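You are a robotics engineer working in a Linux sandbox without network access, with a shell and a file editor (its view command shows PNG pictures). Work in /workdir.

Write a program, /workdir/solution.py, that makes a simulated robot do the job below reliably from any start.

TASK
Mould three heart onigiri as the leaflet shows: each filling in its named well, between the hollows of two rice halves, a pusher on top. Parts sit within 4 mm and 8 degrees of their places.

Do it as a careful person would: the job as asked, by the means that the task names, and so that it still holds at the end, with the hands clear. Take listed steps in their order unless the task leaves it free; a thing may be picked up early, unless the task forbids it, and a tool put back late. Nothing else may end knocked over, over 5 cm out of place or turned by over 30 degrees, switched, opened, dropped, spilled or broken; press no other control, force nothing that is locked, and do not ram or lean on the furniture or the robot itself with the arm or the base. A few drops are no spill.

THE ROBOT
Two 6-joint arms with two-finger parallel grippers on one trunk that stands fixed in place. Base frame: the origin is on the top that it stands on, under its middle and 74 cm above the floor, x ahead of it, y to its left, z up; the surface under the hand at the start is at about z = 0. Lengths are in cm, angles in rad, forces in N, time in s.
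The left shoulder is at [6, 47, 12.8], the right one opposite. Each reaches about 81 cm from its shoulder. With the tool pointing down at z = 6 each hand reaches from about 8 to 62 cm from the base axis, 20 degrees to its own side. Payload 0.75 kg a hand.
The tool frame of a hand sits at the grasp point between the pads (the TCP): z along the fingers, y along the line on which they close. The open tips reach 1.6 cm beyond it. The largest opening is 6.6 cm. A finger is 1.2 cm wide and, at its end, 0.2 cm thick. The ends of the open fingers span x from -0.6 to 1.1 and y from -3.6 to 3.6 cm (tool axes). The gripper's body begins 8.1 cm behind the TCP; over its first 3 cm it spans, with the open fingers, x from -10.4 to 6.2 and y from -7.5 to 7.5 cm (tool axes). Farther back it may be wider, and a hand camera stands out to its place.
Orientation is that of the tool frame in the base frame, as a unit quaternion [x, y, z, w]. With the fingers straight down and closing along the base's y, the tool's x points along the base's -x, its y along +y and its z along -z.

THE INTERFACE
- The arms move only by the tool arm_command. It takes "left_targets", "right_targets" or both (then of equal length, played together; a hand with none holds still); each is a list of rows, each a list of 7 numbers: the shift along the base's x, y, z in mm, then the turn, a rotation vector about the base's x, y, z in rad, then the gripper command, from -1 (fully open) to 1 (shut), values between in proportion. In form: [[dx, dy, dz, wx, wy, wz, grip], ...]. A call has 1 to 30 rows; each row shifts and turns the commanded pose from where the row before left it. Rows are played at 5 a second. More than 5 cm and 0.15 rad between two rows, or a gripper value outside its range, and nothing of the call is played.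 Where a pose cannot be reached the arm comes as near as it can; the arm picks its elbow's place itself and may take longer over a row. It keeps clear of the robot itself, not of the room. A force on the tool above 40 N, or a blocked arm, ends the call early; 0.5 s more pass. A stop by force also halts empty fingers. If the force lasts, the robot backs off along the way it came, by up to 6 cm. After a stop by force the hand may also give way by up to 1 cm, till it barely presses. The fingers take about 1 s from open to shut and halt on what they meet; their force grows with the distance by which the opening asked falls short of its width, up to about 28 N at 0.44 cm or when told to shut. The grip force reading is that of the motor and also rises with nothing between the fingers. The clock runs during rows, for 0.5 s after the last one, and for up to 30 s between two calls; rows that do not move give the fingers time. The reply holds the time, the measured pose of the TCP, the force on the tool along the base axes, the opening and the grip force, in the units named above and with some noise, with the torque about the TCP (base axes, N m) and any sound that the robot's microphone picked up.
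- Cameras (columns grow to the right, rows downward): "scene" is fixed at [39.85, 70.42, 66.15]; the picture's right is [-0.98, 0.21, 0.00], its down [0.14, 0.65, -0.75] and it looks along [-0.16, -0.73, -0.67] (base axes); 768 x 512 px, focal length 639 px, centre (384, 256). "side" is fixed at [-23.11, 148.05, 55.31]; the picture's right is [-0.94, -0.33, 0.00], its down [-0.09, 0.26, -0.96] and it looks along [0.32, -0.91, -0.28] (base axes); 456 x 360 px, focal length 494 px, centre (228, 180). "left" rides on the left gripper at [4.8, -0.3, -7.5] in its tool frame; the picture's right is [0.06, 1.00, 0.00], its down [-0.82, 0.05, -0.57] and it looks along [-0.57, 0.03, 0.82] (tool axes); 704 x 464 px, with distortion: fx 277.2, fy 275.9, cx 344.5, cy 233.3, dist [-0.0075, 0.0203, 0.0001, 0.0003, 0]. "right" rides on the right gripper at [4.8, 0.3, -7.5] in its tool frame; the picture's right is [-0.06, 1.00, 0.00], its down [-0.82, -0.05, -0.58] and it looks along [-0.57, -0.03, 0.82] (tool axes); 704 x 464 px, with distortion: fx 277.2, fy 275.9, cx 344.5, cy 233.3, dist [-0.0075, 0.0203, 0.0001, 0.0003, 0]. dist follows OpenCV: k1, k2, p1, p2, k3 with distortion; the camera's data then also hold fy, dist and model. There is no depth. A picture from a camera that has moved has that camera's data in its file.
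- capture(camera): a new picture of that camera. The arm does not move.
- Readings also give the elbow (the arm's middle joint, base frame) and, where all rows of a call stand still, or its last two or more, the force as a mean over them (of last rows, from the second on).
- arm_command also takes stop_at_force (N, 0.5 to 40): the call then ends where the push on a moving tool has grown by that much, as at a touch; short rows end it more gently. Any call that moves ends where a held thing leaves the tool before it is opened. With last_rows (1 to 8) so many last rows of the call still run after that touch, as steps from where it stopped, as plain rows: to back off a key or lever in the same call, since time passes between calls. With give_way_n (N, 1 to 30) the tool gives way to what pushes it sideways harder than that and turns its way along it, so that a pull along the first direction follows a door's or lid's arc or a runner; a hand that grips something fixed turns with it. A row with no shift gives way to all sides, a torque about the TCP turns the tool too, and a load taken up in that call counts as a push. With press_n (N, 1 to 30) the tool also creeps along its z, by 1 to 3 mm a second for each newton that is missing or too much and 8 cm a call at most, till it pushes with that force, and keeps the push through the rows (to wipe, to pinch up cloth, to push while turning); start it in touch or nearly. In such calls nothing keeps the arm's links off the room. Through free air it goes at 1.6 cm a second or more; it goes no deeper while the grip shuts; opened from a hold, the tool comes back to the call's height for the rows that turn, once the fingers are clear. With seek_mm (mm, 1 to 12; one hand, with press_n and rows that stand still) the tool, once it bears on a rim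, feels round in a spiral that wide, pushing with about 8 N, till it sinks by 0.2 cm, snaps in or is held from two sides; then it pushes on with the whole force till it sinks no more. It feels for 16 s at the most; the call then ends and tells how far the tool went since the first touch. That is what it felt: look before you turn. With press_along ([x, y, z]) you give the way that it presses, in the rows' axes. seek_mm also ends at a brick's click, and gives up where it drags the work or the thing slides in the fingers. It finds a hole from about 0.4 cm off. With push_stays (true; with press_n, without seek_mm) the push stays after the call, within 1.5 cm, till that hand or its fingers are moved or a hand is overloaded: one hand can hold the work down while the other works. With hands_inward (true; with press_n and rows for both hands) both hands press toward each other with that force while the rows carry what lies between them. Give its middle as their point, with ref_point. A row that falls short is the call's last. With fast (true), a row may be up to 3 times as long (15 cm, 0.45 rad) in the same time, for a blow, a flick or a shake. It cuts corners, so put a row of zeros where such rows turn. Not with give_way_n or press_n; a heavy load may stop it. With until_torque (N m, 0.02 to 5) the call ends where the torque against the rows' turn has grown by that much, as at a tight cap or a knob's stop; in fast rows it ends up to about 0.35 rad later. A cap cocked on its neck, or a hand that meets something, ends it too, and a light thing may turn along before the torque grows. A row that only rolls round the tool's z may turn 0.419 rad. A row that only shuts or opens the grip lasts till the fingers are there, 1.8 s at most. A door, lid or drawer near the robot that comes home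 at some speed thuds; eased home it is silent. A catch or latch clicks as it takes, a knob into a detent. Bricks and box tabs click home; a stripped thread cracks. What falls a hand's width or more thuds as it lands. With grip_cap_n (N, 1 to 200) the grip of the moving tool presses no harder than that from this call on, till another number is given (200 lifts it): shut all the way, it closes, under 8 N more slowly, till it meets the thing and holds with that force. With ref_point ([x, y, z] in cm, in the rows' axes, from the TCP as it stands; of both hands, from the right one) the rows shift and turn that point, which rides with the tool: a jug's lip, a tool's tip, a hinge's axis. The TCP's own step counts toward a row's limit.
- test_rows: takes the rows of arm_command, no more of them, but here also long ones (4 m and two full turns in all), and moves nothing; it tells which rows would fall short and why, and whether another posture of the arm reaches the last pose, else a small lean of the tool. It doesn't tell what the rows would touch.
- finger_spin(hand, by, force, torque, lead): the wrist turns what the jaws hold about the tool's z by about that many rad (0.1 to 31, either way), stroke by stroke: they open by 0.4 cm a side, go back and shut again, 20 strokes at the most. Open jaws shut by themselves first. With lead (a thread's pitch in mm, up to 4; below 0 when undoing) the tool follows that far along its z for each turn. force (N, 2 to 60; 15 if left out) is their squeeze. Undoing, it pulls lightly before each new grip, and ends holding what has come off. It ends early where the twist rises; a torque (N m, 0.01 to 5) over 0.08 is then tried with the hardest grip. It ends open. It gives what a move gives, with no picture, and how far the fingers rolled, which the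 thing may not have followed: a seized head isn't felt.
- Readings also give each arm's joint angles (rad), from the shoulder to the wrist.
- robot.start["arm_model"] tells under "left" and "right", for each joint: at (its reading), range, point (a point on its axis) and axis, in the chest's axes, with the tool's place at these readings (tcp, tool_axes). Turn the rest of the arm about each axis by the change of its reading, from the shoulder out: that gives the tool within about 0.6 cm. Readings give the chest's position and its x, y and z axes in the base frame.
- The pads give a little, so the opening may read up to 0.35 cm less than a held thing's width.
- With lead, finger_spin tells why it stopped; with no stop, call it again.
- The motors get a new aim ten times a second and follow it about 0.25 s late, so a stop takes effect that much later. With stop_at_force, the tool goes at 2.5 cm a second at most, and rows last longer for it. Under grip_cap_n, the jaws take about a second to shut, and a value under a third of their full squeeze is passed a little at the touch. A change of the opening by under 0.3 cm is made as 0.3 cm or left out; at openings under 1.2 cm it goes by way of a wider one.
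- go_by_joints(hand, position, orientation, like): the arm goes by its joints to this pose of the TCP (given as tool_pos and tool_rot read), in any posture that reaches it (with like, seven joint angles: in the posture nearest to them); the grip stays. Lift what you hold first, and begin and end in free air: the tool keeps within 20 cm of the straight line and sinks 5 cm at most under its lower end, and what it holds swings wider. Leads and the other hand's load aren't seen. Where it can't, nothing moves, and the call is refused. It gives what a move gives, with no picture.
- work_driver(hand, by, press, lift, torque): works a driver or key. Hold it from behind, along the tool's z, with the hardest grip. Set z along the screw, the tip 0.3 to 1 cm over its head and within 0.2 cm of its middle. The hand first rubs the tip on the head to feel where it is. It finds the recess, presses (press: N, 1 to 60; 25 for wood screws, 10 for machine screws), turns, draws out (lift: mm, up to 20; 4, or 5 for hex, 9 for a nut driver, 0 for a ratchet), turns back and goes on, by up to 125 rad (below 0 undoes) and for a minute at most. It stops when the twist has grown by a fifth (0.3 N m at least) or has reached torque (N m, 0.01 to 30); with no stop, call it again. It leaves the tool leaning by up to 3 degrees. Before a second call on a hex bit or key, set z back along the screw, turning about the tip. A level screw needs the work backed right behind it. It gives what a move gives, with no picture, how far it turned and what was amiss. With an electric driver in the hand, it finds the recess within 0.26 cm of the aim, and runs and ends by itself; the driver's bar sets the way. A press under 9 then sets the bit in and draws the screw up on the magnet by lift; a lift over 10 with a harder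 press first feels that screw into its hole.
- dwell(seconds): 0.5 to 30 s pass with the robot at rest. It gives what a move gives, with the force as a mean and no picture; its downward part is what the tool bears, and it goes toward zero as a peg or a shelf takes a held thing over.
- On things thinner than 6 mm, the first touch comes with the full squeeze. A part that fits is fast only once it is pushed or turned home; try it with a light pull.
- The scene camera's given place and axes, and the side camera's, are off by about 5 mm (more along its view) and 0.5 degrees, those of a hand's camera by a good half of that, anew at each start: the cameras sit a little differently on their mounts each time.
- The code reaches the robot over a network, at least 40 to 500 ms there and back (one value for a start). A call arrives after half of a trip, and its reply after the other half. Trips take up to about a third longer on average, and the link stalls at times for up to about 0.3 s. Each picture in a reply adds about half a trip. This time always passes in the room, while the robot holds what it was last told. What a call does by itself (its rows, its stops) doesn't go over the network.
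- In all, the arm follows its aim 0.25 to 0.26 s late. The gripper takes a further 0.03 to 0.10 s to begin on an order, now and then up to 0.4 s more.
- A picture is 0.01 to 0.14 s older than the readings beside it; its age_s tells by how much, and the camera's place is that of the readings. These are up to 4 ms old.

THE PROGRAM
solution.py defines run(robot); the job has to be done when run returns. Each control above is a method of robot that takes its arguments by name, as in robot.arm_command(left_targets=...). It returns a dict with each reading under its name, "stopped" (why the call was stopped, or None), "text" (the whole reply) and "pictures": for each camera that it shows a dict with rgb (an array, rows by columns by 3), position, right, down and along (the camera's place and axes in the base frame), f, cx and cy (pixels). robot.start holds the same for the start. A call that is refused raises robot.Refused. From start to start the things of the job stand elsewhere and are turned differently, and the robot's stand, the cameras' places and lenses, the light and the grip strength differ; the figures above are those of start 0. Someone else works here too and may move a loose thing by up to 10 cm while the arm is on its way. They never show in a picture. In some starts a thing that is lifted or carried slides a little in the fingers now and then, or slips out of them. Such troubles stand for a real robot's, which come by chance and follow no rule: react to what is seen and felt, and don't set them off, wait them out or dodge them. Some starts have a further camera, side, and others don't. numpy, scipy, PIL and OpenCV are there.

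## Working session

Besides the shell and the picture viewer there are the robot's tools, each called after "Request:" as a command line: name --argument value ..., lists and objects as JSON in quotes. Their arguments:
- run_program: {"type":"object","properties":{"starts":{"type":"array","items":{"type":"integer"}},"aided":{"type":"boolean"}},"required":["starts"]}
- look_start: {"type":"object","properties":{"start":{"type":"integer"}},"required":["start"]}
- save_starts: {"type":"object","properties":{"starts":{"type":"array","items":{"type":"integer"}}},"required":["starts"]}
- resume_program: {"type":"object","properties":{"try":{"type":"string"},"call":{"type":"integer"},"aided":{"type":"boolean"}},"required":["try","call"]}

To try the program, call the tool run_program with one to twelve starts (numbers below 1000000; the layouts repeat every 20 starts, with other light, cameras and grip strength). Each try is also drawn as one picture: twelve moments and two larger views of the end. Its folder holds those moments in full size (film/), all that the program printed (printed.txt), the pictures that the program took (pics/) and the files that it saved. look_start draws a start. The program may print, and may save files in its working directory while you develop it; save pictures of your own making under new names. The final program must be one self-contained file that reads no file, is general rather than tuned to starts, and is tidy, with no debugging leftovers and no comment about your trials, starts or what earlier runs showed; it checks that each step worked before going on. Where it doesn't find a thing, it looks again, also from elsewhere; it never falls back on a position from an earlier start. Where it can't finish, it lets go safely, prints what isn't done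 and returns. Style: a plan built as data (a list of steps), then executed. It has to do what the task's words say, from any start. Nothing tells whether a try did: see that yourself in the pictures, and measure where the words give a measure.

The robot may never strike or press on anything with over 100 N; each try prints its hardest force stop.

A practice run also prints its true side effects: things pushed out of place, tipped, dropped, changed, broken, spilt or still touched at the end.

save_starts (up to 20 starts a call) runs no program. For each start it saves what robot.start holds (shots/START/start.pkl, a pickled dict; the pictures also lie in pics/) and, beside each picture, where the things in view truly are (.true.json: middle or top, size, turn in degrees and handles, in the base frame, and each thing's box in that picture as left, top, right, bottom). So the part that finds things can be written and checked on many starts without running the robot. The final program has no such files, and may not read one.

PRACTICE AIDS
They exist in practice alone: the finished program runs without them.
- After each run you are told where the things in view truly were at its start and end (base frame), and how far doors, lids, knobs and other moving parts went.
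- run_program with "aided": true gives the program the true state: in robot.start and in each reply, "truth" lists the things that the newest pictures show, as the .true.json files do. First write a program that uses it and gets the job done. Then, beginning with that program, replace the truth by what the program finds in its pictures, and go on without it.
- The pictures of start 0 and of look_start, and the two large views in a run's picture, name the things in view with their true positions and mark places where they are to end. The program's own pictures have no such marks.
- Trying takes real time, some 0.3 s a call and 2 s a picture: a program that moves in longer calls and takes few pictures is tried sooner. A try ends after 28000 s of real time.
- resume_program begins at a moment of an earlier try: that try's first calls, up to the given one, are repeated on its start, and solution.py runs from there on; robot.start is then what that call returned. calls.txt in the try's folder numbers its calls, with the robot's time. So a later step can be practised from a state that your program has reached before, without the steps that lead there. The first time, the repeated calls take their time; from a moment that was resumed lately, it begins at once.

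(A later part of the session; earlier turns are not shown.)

```bash
cd /workdir && cat src/c_vision.py src/z_debug.py; cat tmp/ctl.py
```

```text
# ---------------------------------------------------------------- pictures

FINGER_EDGES = np.array([[[1.70, 2.50, -3.05], [0.83, 0.17, 1.80]],
                         [[0.83, 0.00, 1.80], [-0.22, 0.00, 1.80]],
                         [[-0.22, 0.00, 1.80], [-2.48, 0.66, -4.32]]])
FINGER_BODY = np.array([[1.7, 2.5, -3.05], [0.83, 0.17, 1.8], [0.83, 0, 1.8], [-0.22, 0, 1.8],
                        [-3.0, 0.8, -5.7], [1.5, 0.9, -7.0], [1.8, 6.0, -6.0], [2.35, 3.0, -4.1]])
EDGE_CONTRAST = 0.03
WORK_SPAN = (9, 49)
HUES = {name: np.float32(1.15 * np.cos(deg(hue - np.array([0, 120, 240]))))
        for name, hue in dict(plum=0, salmon=42, kelp=95, white=150, pink=290).items()}


def sample(image, pixels):
    flat = np.float32(pixels).reshape(len(pixels), -1, 2)
    values = cv2.remap(image, flat, None, cv2.INTER_LINEAR, borderMode=cv2.BORDER_REPLICATE)
    return values.reshape(pixels.shape[:-1] + image.shape[2:])


def camera_pose(picture):
    axes = np.array([picture["right"], picture["down"], picture["along"]], float).T
    return frame(picture["position"], Rotation.from_matrix(axes).as_matrix())


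def peaks(response, offsets):
    """The best offset of each row, the nearer ones preferred, and its response."""
    nearness = 1 - 0.4 * (offsets / offsets[-1]) ** 2
    k = np.clip((response * nearness).argmax(1), 1, len(offsets) - 2)
    a, b, c = (response[np.arange(len(k)), k + i] for i in (-1, 0, 1))
    fraction = np.clip(0.5 * (a - c) / np.minimum(a - 2 * b + c, -1e-6), -1, 1)
    return offsets[k] + fraction * (offsets[1] - offsets[0]), b


class View:
    """One picture of a hand's camera, with the best estimate of where that hand truly was."""

    def __init__(self, picture, tool, mount, opening):
        self.rgb = cv2.GaussianBlur(np.float32(picture["rgb"]), (0, 0), 0.8)
        self.focal = np.array([picture["f"], picture.get("fy", picture["f"])])
        self.centre = np.array([picture["cx"], picture["cy"]])
        self.lens = np.array(picture.get("dist", np.zeros(5)), float)
        self.tool, self.mount, self.opening = tool, mount, opening
        self.tone = np.log(self.rgb + 20)
        self.cues = {name: self.tone @ weights for name, weights in HUES.items()}
        self.cues.update(pale=self.rgb.min(2) / 160, lip=+self.tone[..., 1], mouth=-self.tone[..., 1])
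        self.fields = {}
        self.clear = self.clear_of_fingers()

    @property
    def camera(self):
        return self.tool @ self.mount

    def pixels(self, points):
        local = apply(inverse(self.camera), points)
        flat = np.clip(local[..., :2] / np.maximum(local[..., 2:], 0.2), -6, 6)
        x, y = flat[..., 0], flat[..., 1]
        k1, k2, p1, p2, k3 = self.lens
        r2 = np.minimum(x * x + y * y, 3.0)
        radial = 1 + r2 * (k1 + r2 * (k2 + r2 * k3))
        bent = np.stack([x * radial + 2 * p1 * x * y + p2 * (r2 + 2 * x * x),
                         y * radial + 2 * p2 * x * y + p1 * (r2 + 2 * y * y)], -1)
        return bent * self.focal + self.centre

    def slopes(self, points, normals):
        """Pixels along each picture normal for a cm of each point along the base axes."""
        base = self.pixels(points)
        return np.stack([((self.pixels(points + 0.01 * axis) - base) * normals).sum(1) / 0.01
                         for axis in (X, Y, Z)], 1)

    def finger(self, points, sign):
        return apply(self.tool, (points + Y * self.opening / 2) * [1, sign, 1])

    def clear_of_fingers(self):
        """For each pixel, its distance from the fingers and from the picture's border."""
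        free = np.zeros(self.rgb.shape[:2], np.uint8)
        free[2:-1, 1:-1] = 1
        for sign in (-1, 1):
            cv2.fillPoly(free, [np.int32(self.pixels(self.finger(FINGER_BODY, sign)))], 0)
        return cv2.distanceTransform(free, cv2.DIST_L2, 3)

    def contrast(self, pixels, normals):
        """The step in colour across each pixel, whichever way it goes."""
        return length(sample(self.tone, pixels + 1.5 * normals)
                      - sample(self.tone, pixels - 1.5 * normals))

    def sharpness(self, points, normals, shifts):
        """For each shift of an outline, how well it then lies on edges."""
        return np.minimum(self.contrast(self.pixels(points + shifts[:, None]), normals), 0.4).mean(1)

    def find_mount(self):
        """Corrects the camera's place on the hand by the fingers' edges; returns the support."""
        along = np.linspace(0.1, 0.9, 24)[:, None]
        lines = [self.finger(edge, sign) for sign in (-1, 1) for edge in FINGER_EDGES]
        points = np.vstack([a + (b - a) * along for a, b in lines])
        ahead = np.vstack([a + (b - a) * (along + 0.01) for a, b in lines])
        normals = unit(self.pixels(ahead) - self.pixels(points))[:, ::-1] * [1, -1]

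        def follow_fingers(shift):
            self.mount = frame(-shift @ self.tool[:3, :3]) @ self.mount

        shifts = lattice(*[(-0.84, 0.84, 15)] * 3)
        follow_fingers(shifts[self.sharpness(points, normals, shifts).argmax()])
        for reach in (4, 3, 2, 2):
            offsets = np.arange(-reach, reach + 0.1, 0.5)
            profile = self.pixels(points)[:, None] + offsets[:, None] * normals[:, None]
            misses, strength = peaks(self.contrast(profile, normals[:, None]), offsets)
            weights = np.sqrt(np.minimum(strength, 0.5) / (1 + (3 * misses / reach) ** 2))
            slopes = self.slopes(points, normals) * weights[:, None]
            follow_fingers(np.linalg.lstsq(slopes, misses * weights, rcond=None)[0])
        self.clear = self.clear_of_fingers()
        return np.mean((abs(misses) < 1) & (strength > 0.2))

    def silhouette(self, contour, pose):
        """The contour's outermost points in the picture, and their outward normals there."""
        rings = apply(pose, contour.rings)
        pixels = self.pixels(rings)
        outward = contour.normals @ pose[:3, :3].T
        tangent = self.pixels(rings[-1] + 0.01 * np.cross(pose[:3, 2], outward)) - pixels[-1]
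        normals = unit(tangent)[:, ::-1] * [-1, 1]
        ring, index = (pixels * normals).sum(-1).argmax(0), np.arange(len(normals))
        return rings[ring, index], normals

    def solids(self, things):
        """What may hide other things: each contour's pixels and its top."""
        solids = []
        for thing in things:
            for contour in thing.shape.contours:
                if contour.cue not in ("pink", "lip", "mouth"):
                    points = apply(thing.pose, contour.rings).reshape(-1, 3)
                    ahead = unit(points - self.camera[:3, 3]) @ self.camera[:3, 2] > 0.3
                    if ahead.sum() > 8:
                        solids.append((contour, thing, self.pixels(points[ahead]),
                                       points[:, 2].max()))
        return solids

    def outline(self, thing, solids, margin=4):
        """The thing's edge points that nothing hides, as (contour, points, normals)."""
        parts, total, own = [], 0, self.solids([thing])
        for contour in thing.shape.contours:
            if contour.cue is None:
                continue
            points, normals = self.silhouette(contour, thing.pose)
            pixels, shown = self.pixels(points), np.ones(len(points), bool)
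            for other, _, hull, top in own:
                if other is not contour:
                    behind = (points[:, 2] < top - 0.2) | (other.cue == contour.cue)
                    shown &= ~behind | (depth_inside(hull, pixels) < -margin)
            total += shown.sum()
            shown &= sample(self.clear, pixels) > margin
            for _, owner, hull, top in solids:
                behind = shown & (points[:, 2] < top - 0.2)
                if owner is not thing and behind.any():
                    shown &= ~behind | (depth_inside(hull, pixels) < -margin)
            if shown.any():
                parts.append((contour, points[shown], normals[shown]))
        thing.shown = sum(len(points) for _, points, _ in parts) / max(total, 1)
        return parts

    def edges(self, cue, points, normals, reach):
        """How far along its normal each point's edge lies, and whether there is one."""
        offsets = np.arange(-int(2 * reach) - 5, int(2 * reach) + 6) / 2
        profile = self.pixels(points)[:, None] + offsets[:, None] * normals[:, None]
        sideways = (normals[:, ::-1] * [1, -1])[:, None]
        values = sum(sample(self.cues[cue], profile + k * sideways) for k in (-1.5, 0, 1.5)) / 3
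        if cue == "lip":
            response = values[:, 5:-5] - np.maximum(values[:, :-10], values[:, 10:])
        else:
            response = values[:, 2:-8] - values[:, 8:-2]
        misses, strength = peaks(response, offsets[5:-5])
        return misses, strength > EDGE_CONTRAST * (1 if cue == "lip" else 2)

    def field(self, cue):
        """A blurred and levelled map of the cue's edges, to search in."""
        if cue not in self.fields:
            image = self.cues[cue]
            if cue == "lip":
                ridge = np.maximum(image - cv2.GaussianBlur(image, (0, 0), 2.5), 0)
                field = cv2.GaussianBlur(cv2.dilate(ridge / (ridge + 0.05), None), (0, 0), 1.5)
            else:
                soft = cv2.GaussianBlur(image, (0, 0), 2.0)
                slope = -np.dstack(np.gradient(soft)[::-1])
                field = slope / (length(slope)[..., None] + 0.03)
            field[self.clear < 3] = 0
            self.fields[cue] = np.float32(field)
        return self.fields[cue]

    def search(self, thing, others, radius, swing):
        """Slides and turns a thing on its support to where its edges suit the picture best."""
        start, hiding = thing.pose, self.solids(others)
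        step = max(2.5 * length(thing.at - self.camera[:3, 3]) / self.focal[0], radius / 12)
        count, turns = round(radius / step), round(swing * max(thing.shape.radius, 2) / 0.33)
        shifts = lattice(*[(-count * step, count * step, 2 * count + 1)] * 2, (0, 0, 1))
        shifts = shifts[length(shifts) <= radius + step / 2]
        best, least = start, np.inf
        for yaw in np.linspace(-swing, swing, 2 * turns + 1) if turns else [0]:
            thing.pose = moved(start, np.r_[0, 0, 0, Z * yaw])
            scores, count = np.zeros(len(shifts)), 10
            for contour, points, normals in self.outline(thing, hiding):
                values = sample(self.field(contour.cue), self.pixels(points[::2] + shifts[:, None]))
                scores += (values if values.ndim == 2 else (values * normals[::2]).sum(2)).sum(1)
                count += values.shape[1]
            costs = 0.03 * length(shifts) / radius - scores / count
            if costs.min() < least:
                best, least = frame(shifts[costs.argmin()]) @ thing.pose, costs.min()
        thing.pose = best

    def measure(self, things, others, reach):
        """How far the edges lie off the outlines, and how that changes with hand and things."""
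        solids, width = self.solids(things + others), 6 + 6 * len(things)
        rows, misses, shares = [np.zeros((0, width))], [[]], [np.zeros((0, len(things)))]
        for k, thing in enumerate(things):
            outline = self.outline(thing, solids)
            share = np.eye(len(things))[k] / max(sum(len(points) for _, points, _ in outline), 12)
            for contour, points, normals in outline:
                slopes = self.slopes(points, normals)
                noise = np.hypot(1, contour.roughness * length(slopes).mean())
                miss, found = self.edges(contour.cue, points, normals, max(reach, 2.5 * noise))
                points, slopes = points[found], slopes[found] / noise
                row = np.zeros((len(points), width))
                row[:, :6] = -np.c_[slopes, np.cross(points - self.tool[:3, 3], slopes)]
                row[:, 6 * k + 6:6 * k + 12] = np.c_[slopes, np.cross(points - thing.at, slopes)]
                rows.append(row)
                misses.append(miss[found] / noise)
                shares.append(np.tile(share, (len(points), 1)))
        return np.vstack(rows), np.concatenate(misses), np.vstack(shares)

    def fit(self, things, expected, covariance, others):
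        """Fits the hand and the things to the edges, given where they are expected and how surely.

        Returns what the picture adds to that prior, as the two terms of a Kalman update.
        """
        priors = [self.tool] + expected
        for reach in (8, 6, 4, 3, 2.5):
            rows, misses, shares = self.measure(things, others, reach)
            poses = [self.tool] + [thing.pose for thing in things]
            step = np.concatenate([gap(pose, prior) for pose, prior in zip(poses, priors)])
            misses = misses + rows @ step
            for scale in (reach, reach / 2, reach / 3, reach / 3):
                weighted = rows.T / (1 + ((misses - rows @ step) / scale) ** 2) / 2
                gain = np.linalg.solve(np.eye(len(step)) + weighted @ rows @ covariance, weighted)
                step = covariance @ gain @ misses
            self.tool, *poses = map(moved, priors, step.reshape(-1, 6))
            for thing, pose, support in zip(things, poses, (abs(misses - rows @ step) < 1.8) @ shares):
                thing.pose, thing.support = pose, support
        return gain @ misses, gain @ rows

    def best_spin(self, thing):
        """By how much to turn a roundish thing so that its slight bulges suit the picture."""
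        def misfit(spin):
            turned = Thing(thing.name, thing.shape, thing.pose @ upright(0, 0, 0, spin))
            rows, misses, _ = self.measure([turned], [], 7)
            rows = np.c_[rows[:, 6:8], np.ones(len(rows))]
            misses = misses - rows @ np.linalg.lstsq(rows, misses, rcond=None)[0]
            return (np.minimum(abs(misses), 2).sum() + 2) / (len(misses) + 1)

        return min(deg(np.arange(-180, 180, 10)), key=misfit)

    def spots(self, shape, others):
        """Places on the table where something of that shape's colour and size stands out."""
        x, y, _ = self.camera[:3, 3]
        plane = lattice((*WORK_SPAN, 161), (y - 30, y + 30, 241), (1.5, 1.5, 1)).reshape(241, 161, 3)
        free = self.clear.copy()
        for _, _, pixels, _ in self.solids(others):
            cv2.fillConvexPoly(free, cv2.convexHull(np.int32(pixels)), 0)
        pixels = self.pixels(plane)
        seen = np.float32(sample(free, pixels) > 2)
        values = sample(self.cues[shape.contours[0].cue], pixels) * seen
        size, reach = min(shape.radius, 8) / 0.25, int((1.2 * shape.radius + 0.9) / 0.25)
        values, weights = (cv2.GaussianBlur(image, (0, 0), 0.3 * size) for image in (values, seen))
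        values = np.where(seen, values / (weights + 1e-4), -9).astype(np.float32)
        ring = cv2.circle(np.zeros((2 * reach + 1,) * 2, np.uint8), (reach, reach), reach, 1)
        contrast = values - cv2.dilate(values, ring)
        chosen = (contrast > 0.08) & (contrast == cv2.dilate(contrast, np.ones((reach, reach))))
        return plane[chosen][np.argsort(-contrast[chosen])][:10]

    def mean(self, cue, thing, points):
        """The cue's mean over points given in the thing's frame."""
        return sample(self.cues[cue], self.pixels(apply(thing.pose, points))).mean()

    def trace(self, thing):
        """The very outline that this picture shows of a thing, as points and picture normals."""
        points, normals = [np.zeros((0, 3))], [np.zeros((0, 2))]
        for contour, near, outward in self.outline(thing, [], margin=6):
            slopes = self.slopes(near, outward)
            reach = 3 + 2 * contour.roughness * length(slopes).mean()
            miss, found = self.edges(contour.cue, near, outward, reach)
            points.append((near + slopes * (miss / length(slopes) ** 2)[:, None])[found])
            normals.append(outward[found])
        return np.vstack(points), np.vstack(normals)

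    def through(self, opening):
        """The same picture, with all but what shows through an opening masked."""
        view, inside = copy(self), np.zeros(self.clear.shape, np.uint8)
        cv2.fillPoly(inside, [np.int32(self.pixels(opening))], 1)
        view.clear = np.minimum(self.clear, cv2.distanceTransform(inside, cv2.DIST_L2, 3))
        view.fields = {}
        return view


# ================================================================ DEBUG
import pickle, time, traceback, sys
np.set_printoptions(precision=2, suppress=True, linewidth=200)
LOG = []
STATE = {'last': {}}
_print = print
def print(*a):
    n = STATE['robot'].n if 'robot' in STATE else 0
    _print(f"[{n}]", *a); LOG.append(dict(call='print', n=n, text=' '.join(map(str, a))))
def shape_of(n): return MOULD if 'mould' in n else None if 'tray' in n else RICE if 'rice' in n else PUSHER if 'pusher' in n else FILLINGS[n.split()[0]] if 'filling' in n else None
class Spy:
    def __init__(s, robot):
        s.robot = robot; s.start = robot.start; s.Refused = robot.Refused; s.n = 0; s.t = 0; s.truth = robot.start.get('truth'); STATE['robot'] = s
        LOG.append(dict(call='start', n=0, start={k: v for k, v in robot.start.items() if k != 'pictures'}, pics={c: {k: v for k, v in p.items() if k != 'rgb'} for c, p in robot.start['pictures'].items()}))
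    def __getattr__(s, name):
        def call(**kw):
            r = getattr(s.robot, name)(**kw); s.n += 1
            s.t = r.get('time_s', s.t)
            if r.get('truth'): s.truth = r['truth']
            f = sys._getframe(1); where = []
            while f and len(where) < 9:
                if f.f_code.co_name != 'new': where.append(f'{f.f_code.co_name}')
                f = f.f_back
            e = dict(n=s.n, call=name, kw=kw, where=where, t=s.t, r={k: v for k, v in r.items() if k != 'pictures'})
            if name == 'capture': e['pic'] = {k: v for k, v in r['pictures'][kw['camera']].items() if k != 'rgb'}; STATE['cap'] = e
            STATE['last'] = e
            LOG.append(e); return r
        return call
def snap(job):
    held = job.hold.part if job.hold else None
    ths = job.obstacles() + ([held] if held else [])
    return [dict(name=t.name, kind=t.shape.kind, pose=t.pose.copy(), support=t.support, shown=t.shown, held=t is held) for t in ths]
def wrap(cls, name, after):
    old = getattr(cls, name)
    def new(self, *a, **k):
        r = None
        try:
            r = old(self, *a, **k); return r
        finally: after(self, r, *a, **k)
    setattr(cls, name, new)
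def after_follow(arm, r, postures):
    STATE['last'].update(target=np.array(postures[-1]), posture=arm.posture.copy(), aim=arm.aim.copy(), lag=arm.lag.terms.copy(), way=arm.way.copy(), side=arm.side,
                   miss=gap(arm.chain.pose(arm.posture), arm.chain.pose(postures[-1])))
wrap(Arm, 'follow', after_follow)
def after_settle(arm, r, goal, *a): STATE['last'].setdefault('settled', gap(arm.tool, goal))
wrap(Arm, 'settle', after_settle)
def note(arm):
    job = STATE['job']
    STATE['cap'].update(things=snap(job), tool=arm.tool, mount=arm.mount, nominal=arm.nominal_mount, opening=arm.opening, side=arm.side, mount_support=arm.mount_support,
        errors=np.array([e.value for e in (arm.joints, arm.base, arm.hand, arm.passing)]), in_hand=job.hold.pose.copy() if job.hold else None, step=tuple(job.steps[0]) if job.steps else None)
def after_look(arm, r): note(arm); STATE['cap']['before'] = dict(things=STATE['cap']['things'], tool=arm.tool)
wrap(Arm, 'look', after_look)
for nm in ('learn', 'take_stock'): wrap(Job, nm, lambda job, r, arm, *a, **k: note(arm))
def after_check(hold, r, view):
    note(hold.arm); last = getattr(hold, 'last', hold.gripped)
    if abs(last - hold.pose).max() > 0.05: print('   slid', (hold.pose - hold.gripped)[:3, 3])
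    hold.last = hold.pose
wrap(Hold, 'check', after_check)
wrap(Job, '__init__', lambda job, r, *a: STATE.update(job=job))
def after_choose(job, g, arm, step):
    STATE['line'] = 't=%.0f %s>%s' % (job.robot.t, step.part, step.well) + ('' if g is None else ' h%.0f t%.0f' % (np.degrees(g.heading), 180 - np.degrees(tilt_of(g.pose))))
    LOG.append(dict(call='choose', n=job.robot.n, step=tuple(step), grasp=None if g is None else dict(pose=g.pose, heading=g.heading, part=g.part.pose.copy())))
wrap(Job, 'choose', after_choose)
def after_seating(job, r, arm, step, *a):
    T = job.robot.truth; line = STATE['line'] + ' ' + str(r)
    m = [t for t in T or [] if 'mould' in t['name']]
    if m:
        M = upright(*m[0]['centre'][:2], 0, deg(m[0]['yaw'])); got = []
        for t in T:
            p = apply(inverse(M), t['centre']) - WELLS[step.well]
            if length(p[:2]) < 3 and shape_of(t['name']) not in (MOULD, None): got.append((p[2], ' | %s yaw %d tilt %d' % (p, round(np.degrees(wrapped(deg(t['yaw'] - m[0]['yaw'])))), t['tilt'])))
        if got: line += max(got)[1]
    LOG.append(dict(call='placed', n=job.robot.n, step=tuple(step), line=line, verdict=r))
    if STATE.get('verbose', True) or r != SEATED: print(line)
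wrap(Job, 'seating', after_seating)
def run(robot):
    t0 = time.time()
    try: Job(Spy(robot), PLAN).carry_out()
    except Exception: traceback.print_exc(file=sys.stdout)
    pickle.dump(LOG, open('log.pkl', 'wb')); print('real %.0f sim %.0f' % (time.time() - t0, STATE['robot'].t))
import sys; sys.path.insert(0,'.')
from dev import *
def moves(name,side):
    L,caps=loadrun(name); prev=None; out=[]
    for e in L:
        if e['call']!='arm_command' or side+'_targets' not in e['kw']: continue
        q=np.array(e['r'][side+'_joint angles'])[JOINTS]
        if 'target' in e and prev is not None and 'settle' in e['where']:
            out.append(dict(n=e['n'],q0=prev['q'],q=q,target=e['target'],way0=prev['way'],way=e['way'],aim=e['aim'],aim0=prev['aim'],where=e['where'],miss=e['miss'],lag=e['lag'],rows=len(e['kw'][side+'_targets'])))
        prev=dict(q=q,way=e.get('way',prev and prev['way']),aim=e.get('aim',prev and prev['aim']))
    return out
if __name__=='__main__':
  np.set_printoptions(precision=1)
  for s in (3,5,7,10,13,24):
    for side in ('left','right'):
        M=moves(f'008_start{s}',side); d=np.array([m['target']-m['q0'] for m in M]); e=np.array([m['q']-m['target'] for m in M]); rev=np.array([m['way']!=m['way0'] for m in M]); w=np.array([m['way'] for m in M])
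        out=''
        for j in range(3):
            mv=abs(d[:,j])>7e-4; sm=abs(d[:,j])<0.008
            for k in (mv&~rev[:,j]&~sm,mv&~rev[:,j]&sm,mv&rev[:,j]&~sm,mv&rev[:,j]&sm):
                x=(e[:,j]*w[:,j])[k]*1e3; out+=' %+4.1f/%3.1f'%(x.mean(),x.std()) if k.sum()>2 else '    -    '
            out+=' |'
        print('%2d'%s,side[0],len(M),out,'play',M[-1]['lag'][:,1]*2e3)
```

```bash
cd /workdir && cat dev.py tmp/fake.py; ls runs; ls tmp
```

```text
import json,pickle,time
from core import *
import core
np.set_printoptions(precision=2,suppress=True,linewidth=200)
def nominal(side):
    s=1 if side=='left' else -1
    return frame([4.78,-0.3*s,-7.48],Rotation.from_euler('xyz',[-35.1,0,90-3.42*s],degrees=True).as_matrix())
def loadpic(path):
    d=json.load(open(path+'.json')); d['rgb']=cv2.imread(path+'.png')[...,::-1].copy(); return d
def mkview(pic,side,mount=None,opening=6.6):
    return View(pic,camera_pose(pic)@inverse(nominal(side)),nominal(side) if mount is None else mount,opening)
def shape_of(n): return MOULD if 'mould' in n else None if 'tray' in n else RICE if 'rice' in n else PUSHER if 'pusher' in n else FILLINGS[n.split()[0]] if 'filling' in n else None
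def true_things(truth):
    out=[]
    for t in truth:
        s=shape_of(t['name'])
        if s is None: continue
        T=Thing(t['name'],s,upright(*t['centre'][:2],t['foot_top_z'][0],deg(t['yaw']-(180 if t['tilt']>90 else 0)))); T.flip=t['tilt']>90; T.true=T.pose.copy(); out.append(T)
    return out
def truth(s): return json.load(open(f'/workdir/shots/{s%20}/pics/000_scene.true.json'))['things']
def draw(v,things,k=2,fingers=False,pic=None):
    im=cv2.resize(np.uint8(np.clip(v.rgb if pic is None else pic['rgb'],0,255)),None,fx=k,fy=k,interpolation=cv2.INTER_CUBIC); sol=v.solids(things)
    for t in things:
        for cue,P,N in v.outline(t,sol):
            for u in v.pixels(P): cv2.circle(im,tuple(int(round(x)) for x in (u+.5)*k-.5),1,(0,255,0) if t.support>0.5 else (0,0,255),-1)
    if fingers:
        for sg in (-1,1): cv2.polylines(im,[np.int32(v.pixels(v.finger(FINGER_BODY,sg))*k)],True,(255,255,0))
    return im
def save(name,rgb): cv2.imwrite('/workdir/tmp/'+name+'.png',np.ascontiguousarray(rgb[...,::-1]))
def grid(ims,cols):
    ims=list(ims)+[np.zeros_like(ims[0])]*(-len(ims)%cols)
    return np.vstack([np.hstack(ims[i:i+cols]) for i in range(0,len(ims),cols)])
def startpkl(s): return pickle.load(open(f'/workdir/shots/{s%20}/start.pkl','rb'))
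def chain_of(st,side):
    return Chain(st['arm_model'][side],frame(st['chest position'],Rotation.from_matrix(np.array(st['chest axes']).T).as_matrix()))
import glob,os
SHAPES={**core.SHAPES,"mould":MOULD}
def loadrun(name):
    L=pickle.load(open(f'/workdir/runs/{name}/log.pkl','rb')); caps=[e for e in L if e['call']=='capture']
    files=[f for f in sorted(glob.glob(f'/workdir/runs/{name}/pics/*.png')) if not os.path.basename(f).startswith('000')]
    for e,f in zip(caps,files): e['file']=f
    return L,caps
def picof(e):
    p=dict(e['pic']); p['rgb']=cv2.imread(e['file'])[...,::-1].copy(); return p
def viewof(e): return View(picof(e),e['tool'],e['mount'],e['opening'])
def thingsof(e):
    out=[]
    for d in e['things']:
        if d['name']=='tray': continue
        t=Thing(d['name'],SHAPES[d['name']],d['pose'].copy()); t.support=d['support']; t.held=d['held']; out.append(t)
    return out
def label(im,s): cv2.putText(im,s,(4,16),0,.5,(255,255,0),1,cv2.LINE_AA); return im
def showcaps(name,idx,cols=2,k=1,out='v',crop=None):
    L,caps=loadrun(name); ims=[]
    for i in idx:
        e=caps[i]
        im=draw(viewof(e),thingsof(e),k,True,picof(e)) if 'things' in e else cv2.resize(picof(e)['rgb'],None,fx=k,fy=k)
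        if crop: im=np.ascontiguousarray(im[int(crop[0]*k):int(crop[1]*k),int(crop[2]*k):int(crop[3]*k)])
        ims.append(label(im,f"{name} {i} n={e['n']} "+' '.join(e['where'][1:4])))
    save(out,grid(ims,cols)); return ims
def plots(series,cols=3,w=520,h=360,out='v'):
    ims=[]
    for title,sets in series:
        im=np.full((h,w,3),255,np.uint8); X_=np.concatenate([s[0] for s in sets]); Y_=np.concatenate([s[1] for s in sets])
        x0,x1,y0,y1=X_.min(),X_.max()+1e-9,Y_.min(),Y_.max()+1e-9
        f=lambda x,y:(int(40+(x-x0)/(x1-x0)*(w-50)),int(h-25-(y-y0)/(y1-y0)*(h-50)))
        for t in np.linspace(0,1,5):
            a=f(x0+t*(x1-x0),y0); cv2.line(im,a,(a[0],25),(225,)*3); cv2.putText(im,'%.3g'%(x0+t*(x1-x0)),(a[0]-15,h-8),0,.38,(0,0,0))
            a=f(x0,y0+t*(y1-y0)); cv2.line(im,a,(w-10,a[1]),(225,)*3); cv2.putText(im,'%.3g'%(y0+t*(y1-y0)),(0,a[1]+4),0,.38,(0,0,0))
        for k,s in enumerate(sets):
            c=[(220,0,0),(0,0,220),(0,160,0),(200,120,0),(160,0,160),(0,160,160),(90,90,90)][k%7]; P=[f(x,y) for x,y in zip(s[0],s[1])]
            for p in P: cv2.circle(im,p,2,c,-1)
            if len(s)>2: cv2.polylines(im,[np.int32(P)],False,c)
        cv2.putText(im,title,(45,16),0,.5,(0,0,0)); ims.append(im)
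    save(out,grid(ims,cols))
def torques(c,q,r,side):
    F=np.array(r.get(side+'_mean force',r[side+'_contact_force'])); return c.jacobian(q).T@np.r_[np.array(r[side+'_contact_force'])/100,r[side+'_ft_torque']]
def true_pose(t):
    flip=t['tilt']>90
    return upright(*t['centre'][:2],t['centre'][2]-t['size'][2]/2,deg(t['yaw']-180*flip))
def held_report(name,lo=0,hi=10**9,only=None):
    L,caps=loadrun(name)
    for i,e in enumerate(caps):
        if not lo<=e['n']<=hi or 'things' not in e: continue
        H=[d for d in e['things'] if d['held']]
        if not H or only and H[0]['kind']!=only: continue
        H=H[0]; T=[t for t in e['r']['truth'] if 'foot_top_z' in t]
        c=apply(H['pose'],Z*SHAPES[H['name']].height/2)
        M=[d for d in e['things'] if d['name']=='mould'][0]; TM=[t for t in T if 'mould' in t['name']]
        cand=[t for t in T if shape_of(t['name']) is SHAPES[H['name']]]
        if not cand: print(i,e['n'],H['name'],'not in truth'); continue
        t=min(cand,key=lambda t:length(np.array(t['centre'])-c))
        atm='sight_mould' in e['where'] and TM
        if atm:
            est=apply(inverse(M['pose']),c); tr=apply(inverse(true_pose(TM[0])),t['centre']); err=apply(frame(axes=(inverse(e['tool'])@M['pose'])[:3,:3]),tr-est)
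            w=min(WELLS.values(),key=lambda w:length((w-tr)[:2]))
            print(i,e['n'],H['name'][:6],'true',tr-w,'true-est',tr-est,'in tool',err,'tilt',t['tilt'],'est tilt %.0f'%np.degrees(tilt_of(H['pose'])),'sup %.2f w %.2f'%(e['held_support'],e['opening']),'msup %.2f'%M['support'])
        else: print(i,e['n'],H['name'][:6],e['where'][2],'dz %.2f'%(t['centre'][2]-c[2]),'tilt',t['tilt'],'sup %.2f w %.2f'%(e['held_support'],e['opening']))
def calls(name,lo,hi,what=None):
    L,caps=loadrun(name); idx={e['n']:i for i,e in enumerate(caps)}
    for e in L:
        if not lo<=e['n']<=hi: continue
        if e['call']=='print': print('     >>',e['text'][:200]); continue
        if 'r' not in e: continue
        r=e['r']; w=' '.join(x for x in e['where'] if x not in('send','follow','look','perform','carry_out','debug_run','run'))
        if e['call']=='capture':
            s='PIC %d '%idx[e['n']]+(' corr '+str(gap(e['tool'],e['before']['tool'])*[1,1,1,57.3,57.3,57.3]) if 'before' in e else '')
        else:
            side='left' if 'left_targets' in e['kw'] else 'right'
            s='%2d rows'%len(e['kw'].get(side+'_targets',[]))+' %s w%.2f F%s'%(np.array(r[side+'_tool_pos']),r[side+'_grip_width'],np.array(r[side+'_contact_force']).round(0))+(' miss %s'%(e['miss'][:3]) if 'miss' in e else '')+(' err %s'%((e['settled']/TOLERANCE).round(1)) if 'settled' in e else '')+(' STOP' if r['stopped'] else '')
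        tr=''
        if what and r.get('truth'):
            for t in r['truth']:
                if 'tilt' in t and what(t): tr+=' | %s %s y%.0f t%d'%(t['name'][:6],t['centre'],t['yaw'],t['tilt'])
        print(e['n'],'%.1f'%e['t'],w[:28].ljust(28),s,tr)

class Replay:
    """stands in for the robot: gives the logged pictures of a run"""
    def __init__(s,name):
        s.L,s.caps=loadrun(name); s.start=dict(s.L[0]['start']); s.start['pictures']={}
        for c,p in s.L[0]['pics'].items():
            s.start['pictures'][c]=dict(p,rgb=cv2.imread(f'/workdir/runs/{name}/pics/000_{c}.png')[...,::-1].copy())
    def view(s,arm,e):
        arm.opening=e['opening']; arm.grip=-1 if e['opening']>6.5 else 0
        return arm.view_of(picof(e))

def rel(name,lo=0,hi=10**9):
    """held part: believed and true place relative to its well, in the mould's frame"""
    L,caps=loadrun(name); out=[]
    for i,e in enumerate(caps):
        if not lo<=e['n']<=hi or e.get('in_hand') is None or not e['r'].get('truth'): continue
        M=[d for d in e['things'] if d['name']=='mould']; T=[t for t in e['r']['truth'] if 'foot_top_z' in t]; TM=[t for t in T if 'mould' in t['name']]
        sh=SHAPES[e['step'][0]]; P=e['tool']@e['in_hand']; c=apply(P,Z*sh.height/2); cand=[t for t in T if shape_of(t['name']) is sh]
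        if not (M and TM and cand) or 'place' not in e['where']: continue
        t=min(cand,key=lambda t:length(np.array(t['centre'])-c)); w=WELLS[e['step'][1]]
        out.append(dict(i=i,n=e['n'],step=e['step'],est=apply(inverse(M[0]['pose']),c)-w,true=apply(inverse(true_pose(TM[0])),t['centre'])-w,tilt=min(t['tilt'],180-t['tilt']),etilt=np.degrees(tilt_of(P)),tool=inverse(M[0]['pose'])@e['tool'],w=e['opening'],last=i+1<len(caps) and caps[i+1].get('in_hand') is None))
    return out
# dry run of the whole job without simulator or vision
import sys; sys.path.insert(0,'/workdir')
import core as S, numpy as np, pickle, json, time
from dev import shape_of
class Fake:
    def __init__(s,k):
        s.start=pickle.load(open(f'/workdir/shots/{k}/start.pkl','rb')); s.truth=json.load(open(f'/workdir/shots/{k}/pics/000_scene.true.json'))['things']
class V:
    def best_spin(s,t): return 0.5
    def trace(s,t): return np.zeros((1,3)),np.zeros((1,2))
def follow(arm,postures): arm.posture=np.array(postures[-1]); rows.append(len(postures))
def look(arm): v=V(); v.tool=arm.tool; return v
def stock(job,arm,view):
    if job.mould: return
    for t in job.robot.truth:
        s = shape_of(t['name'])
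        if s is None: continue
        flip = t['tilt'] > 90
        name = s.kind if s in (S.MOULD, S.PUSHER) else t['name'].split()[0] if s.kind=='filling' else 'upper half' if flip else 'lower half'
        N = S.Thing(name, s, S.upright(*t['centre'][:2], t['foot_top_z'][0], S.deg(t['yaw'] - 180 * flip))); job.belief.loosen(N,S.NEWLY_FOUND)
        if s is S.MOULD: job.mould=N
        else: job.loose.append(N)
def squeeze(arm,f): arm.grip=1; arm.opening=G[0].width
def setop(arm,o): arm.opening=o; arm.grip=0
oldc=S.Job.choose; G=[0]
def choose(job,arm,step):
    t=time.time(); g=G[0]=oldc(job,arm,step); h=S.HANDLING[g.part.shape.kind]; tilt=np.pi-S.tilt_of(g.pose)
    rel=S.release_height(S.grip_pose(h.pinches[0]._replace(heading=g.heading),tilt,h.tips) if step.part in S.FILLINGS else g.pose,g.width+h.release,step.seat)
    out.append('%4.0f/%2.0f/%.1f'%(np.degrees(S.wrapped(g.heading)),np.degrees(tilt),rel)); ct.append(time.time()-t); return g
olds=S.Job.seating
def seating(job,arm,step):
    if ALL:
        p=arm.posture; job.overlook(arm,*job.well(step)[:2,3]+(0,1.5*arm.outward),12.5); off.append(S.length((arm.tool-job.well(step))[:2,3])); arm.posture=p
    return S.SEATED
S.Arm.follow=follow; S.Arm.look=look; S.Arm.view_of=lambda *a:None; S.Job.take_stock=stock; S.Job.learn=lambda *a:[]; S.Hold.check=lambda *a:None; S.Arm.squeeze=squeeze; S.Arm.set_opening=setop
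S.Job.choose=choose; S.Job.seating=seating; ALL=1
for k in map(int,sys.argv[1:]):
    job=S.Job(Fake(k),S.PLAN); rows=[]; out=[]; ct=[]; off=[]; t=time.time()
    job.carry_out(); n=sum(rows)
    for arm in job.arms.values():
        for x,y in S.STATIONS:
            try: job.overlook(arm,x,y*arm.outward,24)
            except S.Trouble as e: print(x,y,e)
    print(k,' '.join(out),'rows',n,'%.0fs choose %.1f off %.1f'%(time.time()-t,max(ct),max(off)),flush=True)
002_start0
003_start0
003_start3
004_start0
004_start2
004_start3
005_start0
005_start3
005_start8
006_start0
006_start1
006_start16
006_start2
006_start4
006_start8
007_start10
007_start13
007_start24
007_start3
007_start5
007_start7
008_start10
008_start13
008_start24
008_start3
008_start5
008_start7
P.pkl
a.png
calib.py
ctl.py
disc.py
dog.py
dump_006_start0.pkl
dump_006_start1.pkl
dump_006_start16.pkl
dump_006_start2.pkl
dump_006_start4.pkl
dump_006_start8.pkl
f1.txt
f2.txt
fake.py
fcal.pkl
fcal.py
fcal2.py
fcal3.py
flow.py
fv.py
fyaw.py
jb.py
keep_006_start0
keep_006_start1
keep_006_start16
keep_006_start2
keep_006_start4
keep_006_start8
lagfit.py
layouts.txt
leaf.png
lip.py
lip2.py
m0.png
m1.png
m2.png
m3.png
maps_006_start0.pkl
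maps_006_start1.pkl
maps_006_start16.pkl
maps_006_start2.pkl
maps_006_start4.pkl
maps_006_start8.pkl
moulds.png
mounts.pkl
ms.py
o1
o2
plan1.py
reg.pkl
reg.py
reg2.py
reg_006_start0.pkl
reg_006_start1.pkl
reg_006_start16.pkl
reg_006_start2.pkl
reg_006_start4.pkl
reg_006_start8.pkl
replay.py
replay2.py
rules.py
slides.py
st.py
t1.py
v.png
wells.py
wells2.py
wells3.py
wells4.py
```

```bash
cd /workdir && ls runs/008_start13 runs/008_start13/film; cat runs/008_start13/printed.txt | head -60; cat tmp/t1.py; cat tmp/layouts.txt | head -30
```

```text
runs/008_start13:
calls.txt
film
film.png
log.pkl
pics
printed.txt
solution.py

runs/008_start13/film:
00_0s.png
01_44s.png
02_69s.png
03_104s.png
04_146s.png
05_205s.png
06_253s.png
07_353s.png
08_483s.png
09_627s.png
10_696s.png
11_781s.png
[66] t=20 lower half>plum h132 t20 seated | [ 0.01 -0.09  1.8 ] yaw 0 tilt 0
[123]    slid [0.06 0.   0.03]
[127] t=82 lower half>salmon h132 t10 seated | [-0.17  0.06  1.8 ] yaw 1 tilt 0
[189] t=139 lower half>kelp h132 t5 seated | [ 0.04 -0.1   1.8 ] yaw 0 tilt 0
[212]    slid [-0.09  0.    0.36]
[216]    slid [0. 0. 0.]
[232] t=216 plum>plum h270 t15 seated | [0.02 0.11 2.5 ] yaw 90 tilt 0
[265] t=258 salmon>salmon h270 t20 seated | [0.13 0.05 2.5 ] yaw 91 tilt 0
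[296] t=295 kelp>kelp h270 t15 seated | [-0.06  0.1   2.5 ] yaw 105 tilt 0
[357] t=335 upper half>plum h132 t20 seated | [ 0.   -0.19  3.4 ] yaw -180 tilt 180
[384]    slid [0.06 0.   0.12]
[386]    slid [0.06 0.   0.06]
[390]    slid [0.03 0.   0.18]
[401] the left hand does not come to its place at the mould
[404]    slid [0.06 0.   0.09]
[414] t=393 upper half>salmon h132 t10 absent | [0.13 0.05 2.5 ] yaw 91 tilt 0
[459] the left hand does not come to its place at the mould
[472] t=466 upper half>salmon h132 t10 absent | [0.13 0.05 2.5 ] yaw 91 tilt 0
[539] t=541 upper half>salmon h132 t10 seated | [ 0.02 -0.15  3.4 ] yaw 179 tilt 180
[584]    slid [0.03 0.   0.09]
[588] t=606 upper half>kelp h132 t5 seated | [ 0.04 -0.    3.4 ] yaw 178 tilt 180
[622] t=662 pusher>plum h210 t10 seated | [0.01 0.01 6.  ] yaw 0 tilt 0
[655] t=701 pusher>salmon h330 t5 seated | [0.03 0.05 6.  ] yaw 0 tilt 0
[671]    slid [-0.09  0.    0.9 ]
[675]    slid [-0.06  0.    0.78]
[679]    slid [-0.06  0.    0.84]
[685] t=742 pusher>kelp h0 t5 seated | [ 0.04 -0.1   6.  ] yaw -1 tilt 0
[686] real 2467 sim 781
== 0 [27.84, 8.34, 27.71] [31.55, -16.22, 21.89] scene [39.85 70.42 66.15] 639.0 [0.0, 0.0, 12.8] [6.0, 47.0, -4.8]
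    black rice tray [34.2, 24.9, 0.7] [23.0, 28.0, 1.3] -94.0 0
    heart pusher [27.1, -32.5, 2.2] [5.5, 4.9, 3.6] -96.0 0
    heart pusher [35.4, -32.5, 2.2] [5.5, 4.9, 3.6] -87.0 0
    heart pusher [43.7, -32.5, 2.2] [5.5, 4.9, 3.6] -83.0 0
    kelp filling [28.4, -22.7, 1.2] [1.8, 1.7, 1.6] -90.0 0
    onigiri leaflet [60.6, -1.5, 13.3] [42.0, 19.3, 26.5] -91.0 0
    plum filling [35.4, -22.7, 1.2] [1.8, 1.7, 1.6] -90.0 0
    rice heart half [25.5, 20.7, 1.2] [5.5, 4.9, 1.6] -90.0 0
    rice heart half [26.2, 30.3, 1.2] [5.5, 4.9, 1.6] 81.0 180
    rice heart half [33.8, 20.1, 1.2] [5.5, 4.9, 1.6] -99.0 0
    rice heart half [34.5, 29.6, 1.2] [5.5, 4.9, 1.6] 88.0 180
    rice heart half [42.1, 19.5, 1.2] [5.5, 4.9, 1.6] -92.0 0
    rice heart half [42.8, 29.0, 1.2] [5.5, 4.9, 1.6] 90.0 180
    salmon filling [42.4, -22.7, 1.2] [1.8, 1.7, 1.6] -90.0 0
    teal filling tray [35.4, -28.5, 0.7] [23.0, 28.0, 1.3] -90.0 0
    triple heart mould [28.9, -2.5, 2.6] [23.2, 10.4, 5.1] -70.0 0
== 1 [32.82, 13.27, 21.88] [33.09, -12.64, 21.93] scene [  7.71 -52.39  84.75] 568.7 [0.01, 0.01, 12.8] [6.0, 47.0, -4.8]
    black rice tray [33.0, 25.6, 0.7] [23.0, 28.0, 1.3] -87.0 0
    heart pusher [26.2, -32.8, 2.2] [5.5, 4.9, 3.6] -99.0 0
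    heart pusher [34.5, -33.2, 2.2] [5.5, 4.9, 3.6] -90.0 0
    heart pusher [42.8, -33.6, 2.2] [5.5, 4.9, 3.6] -86.0 0
    kelp filling [28.1, -23.1, 1.2] [1.8, 1.7, 1.6] -93.0 0
    onigiri leaflet [60.6, -5.5, 13.3] [42.0, 19.3, 26.5] -89.0 0
    plum filling [35.1, -23.4, 1.2] [1.8, 1.7, 1.6] -93.0 0
    rice heart half [24.9, 20.3, 1.2] [5.5, 4.9, 1.6] -83.0 0
    rice heart half [24.4, 29.9, 1.2] [5.5, 4.9, 1.6] 88.0 180
    rice heart half [33.2, 20.8, 1.2] [5.5, 4.9, 1.6] -92.0 0
    rice heart half [32.7, 30.3, 1.2] [5.5, 4.9, 1.6] 95.0 180
    rice heart half [41.5, 21.2, 1.2] [5.5, 4.9, 1.6] -85.0 0
```

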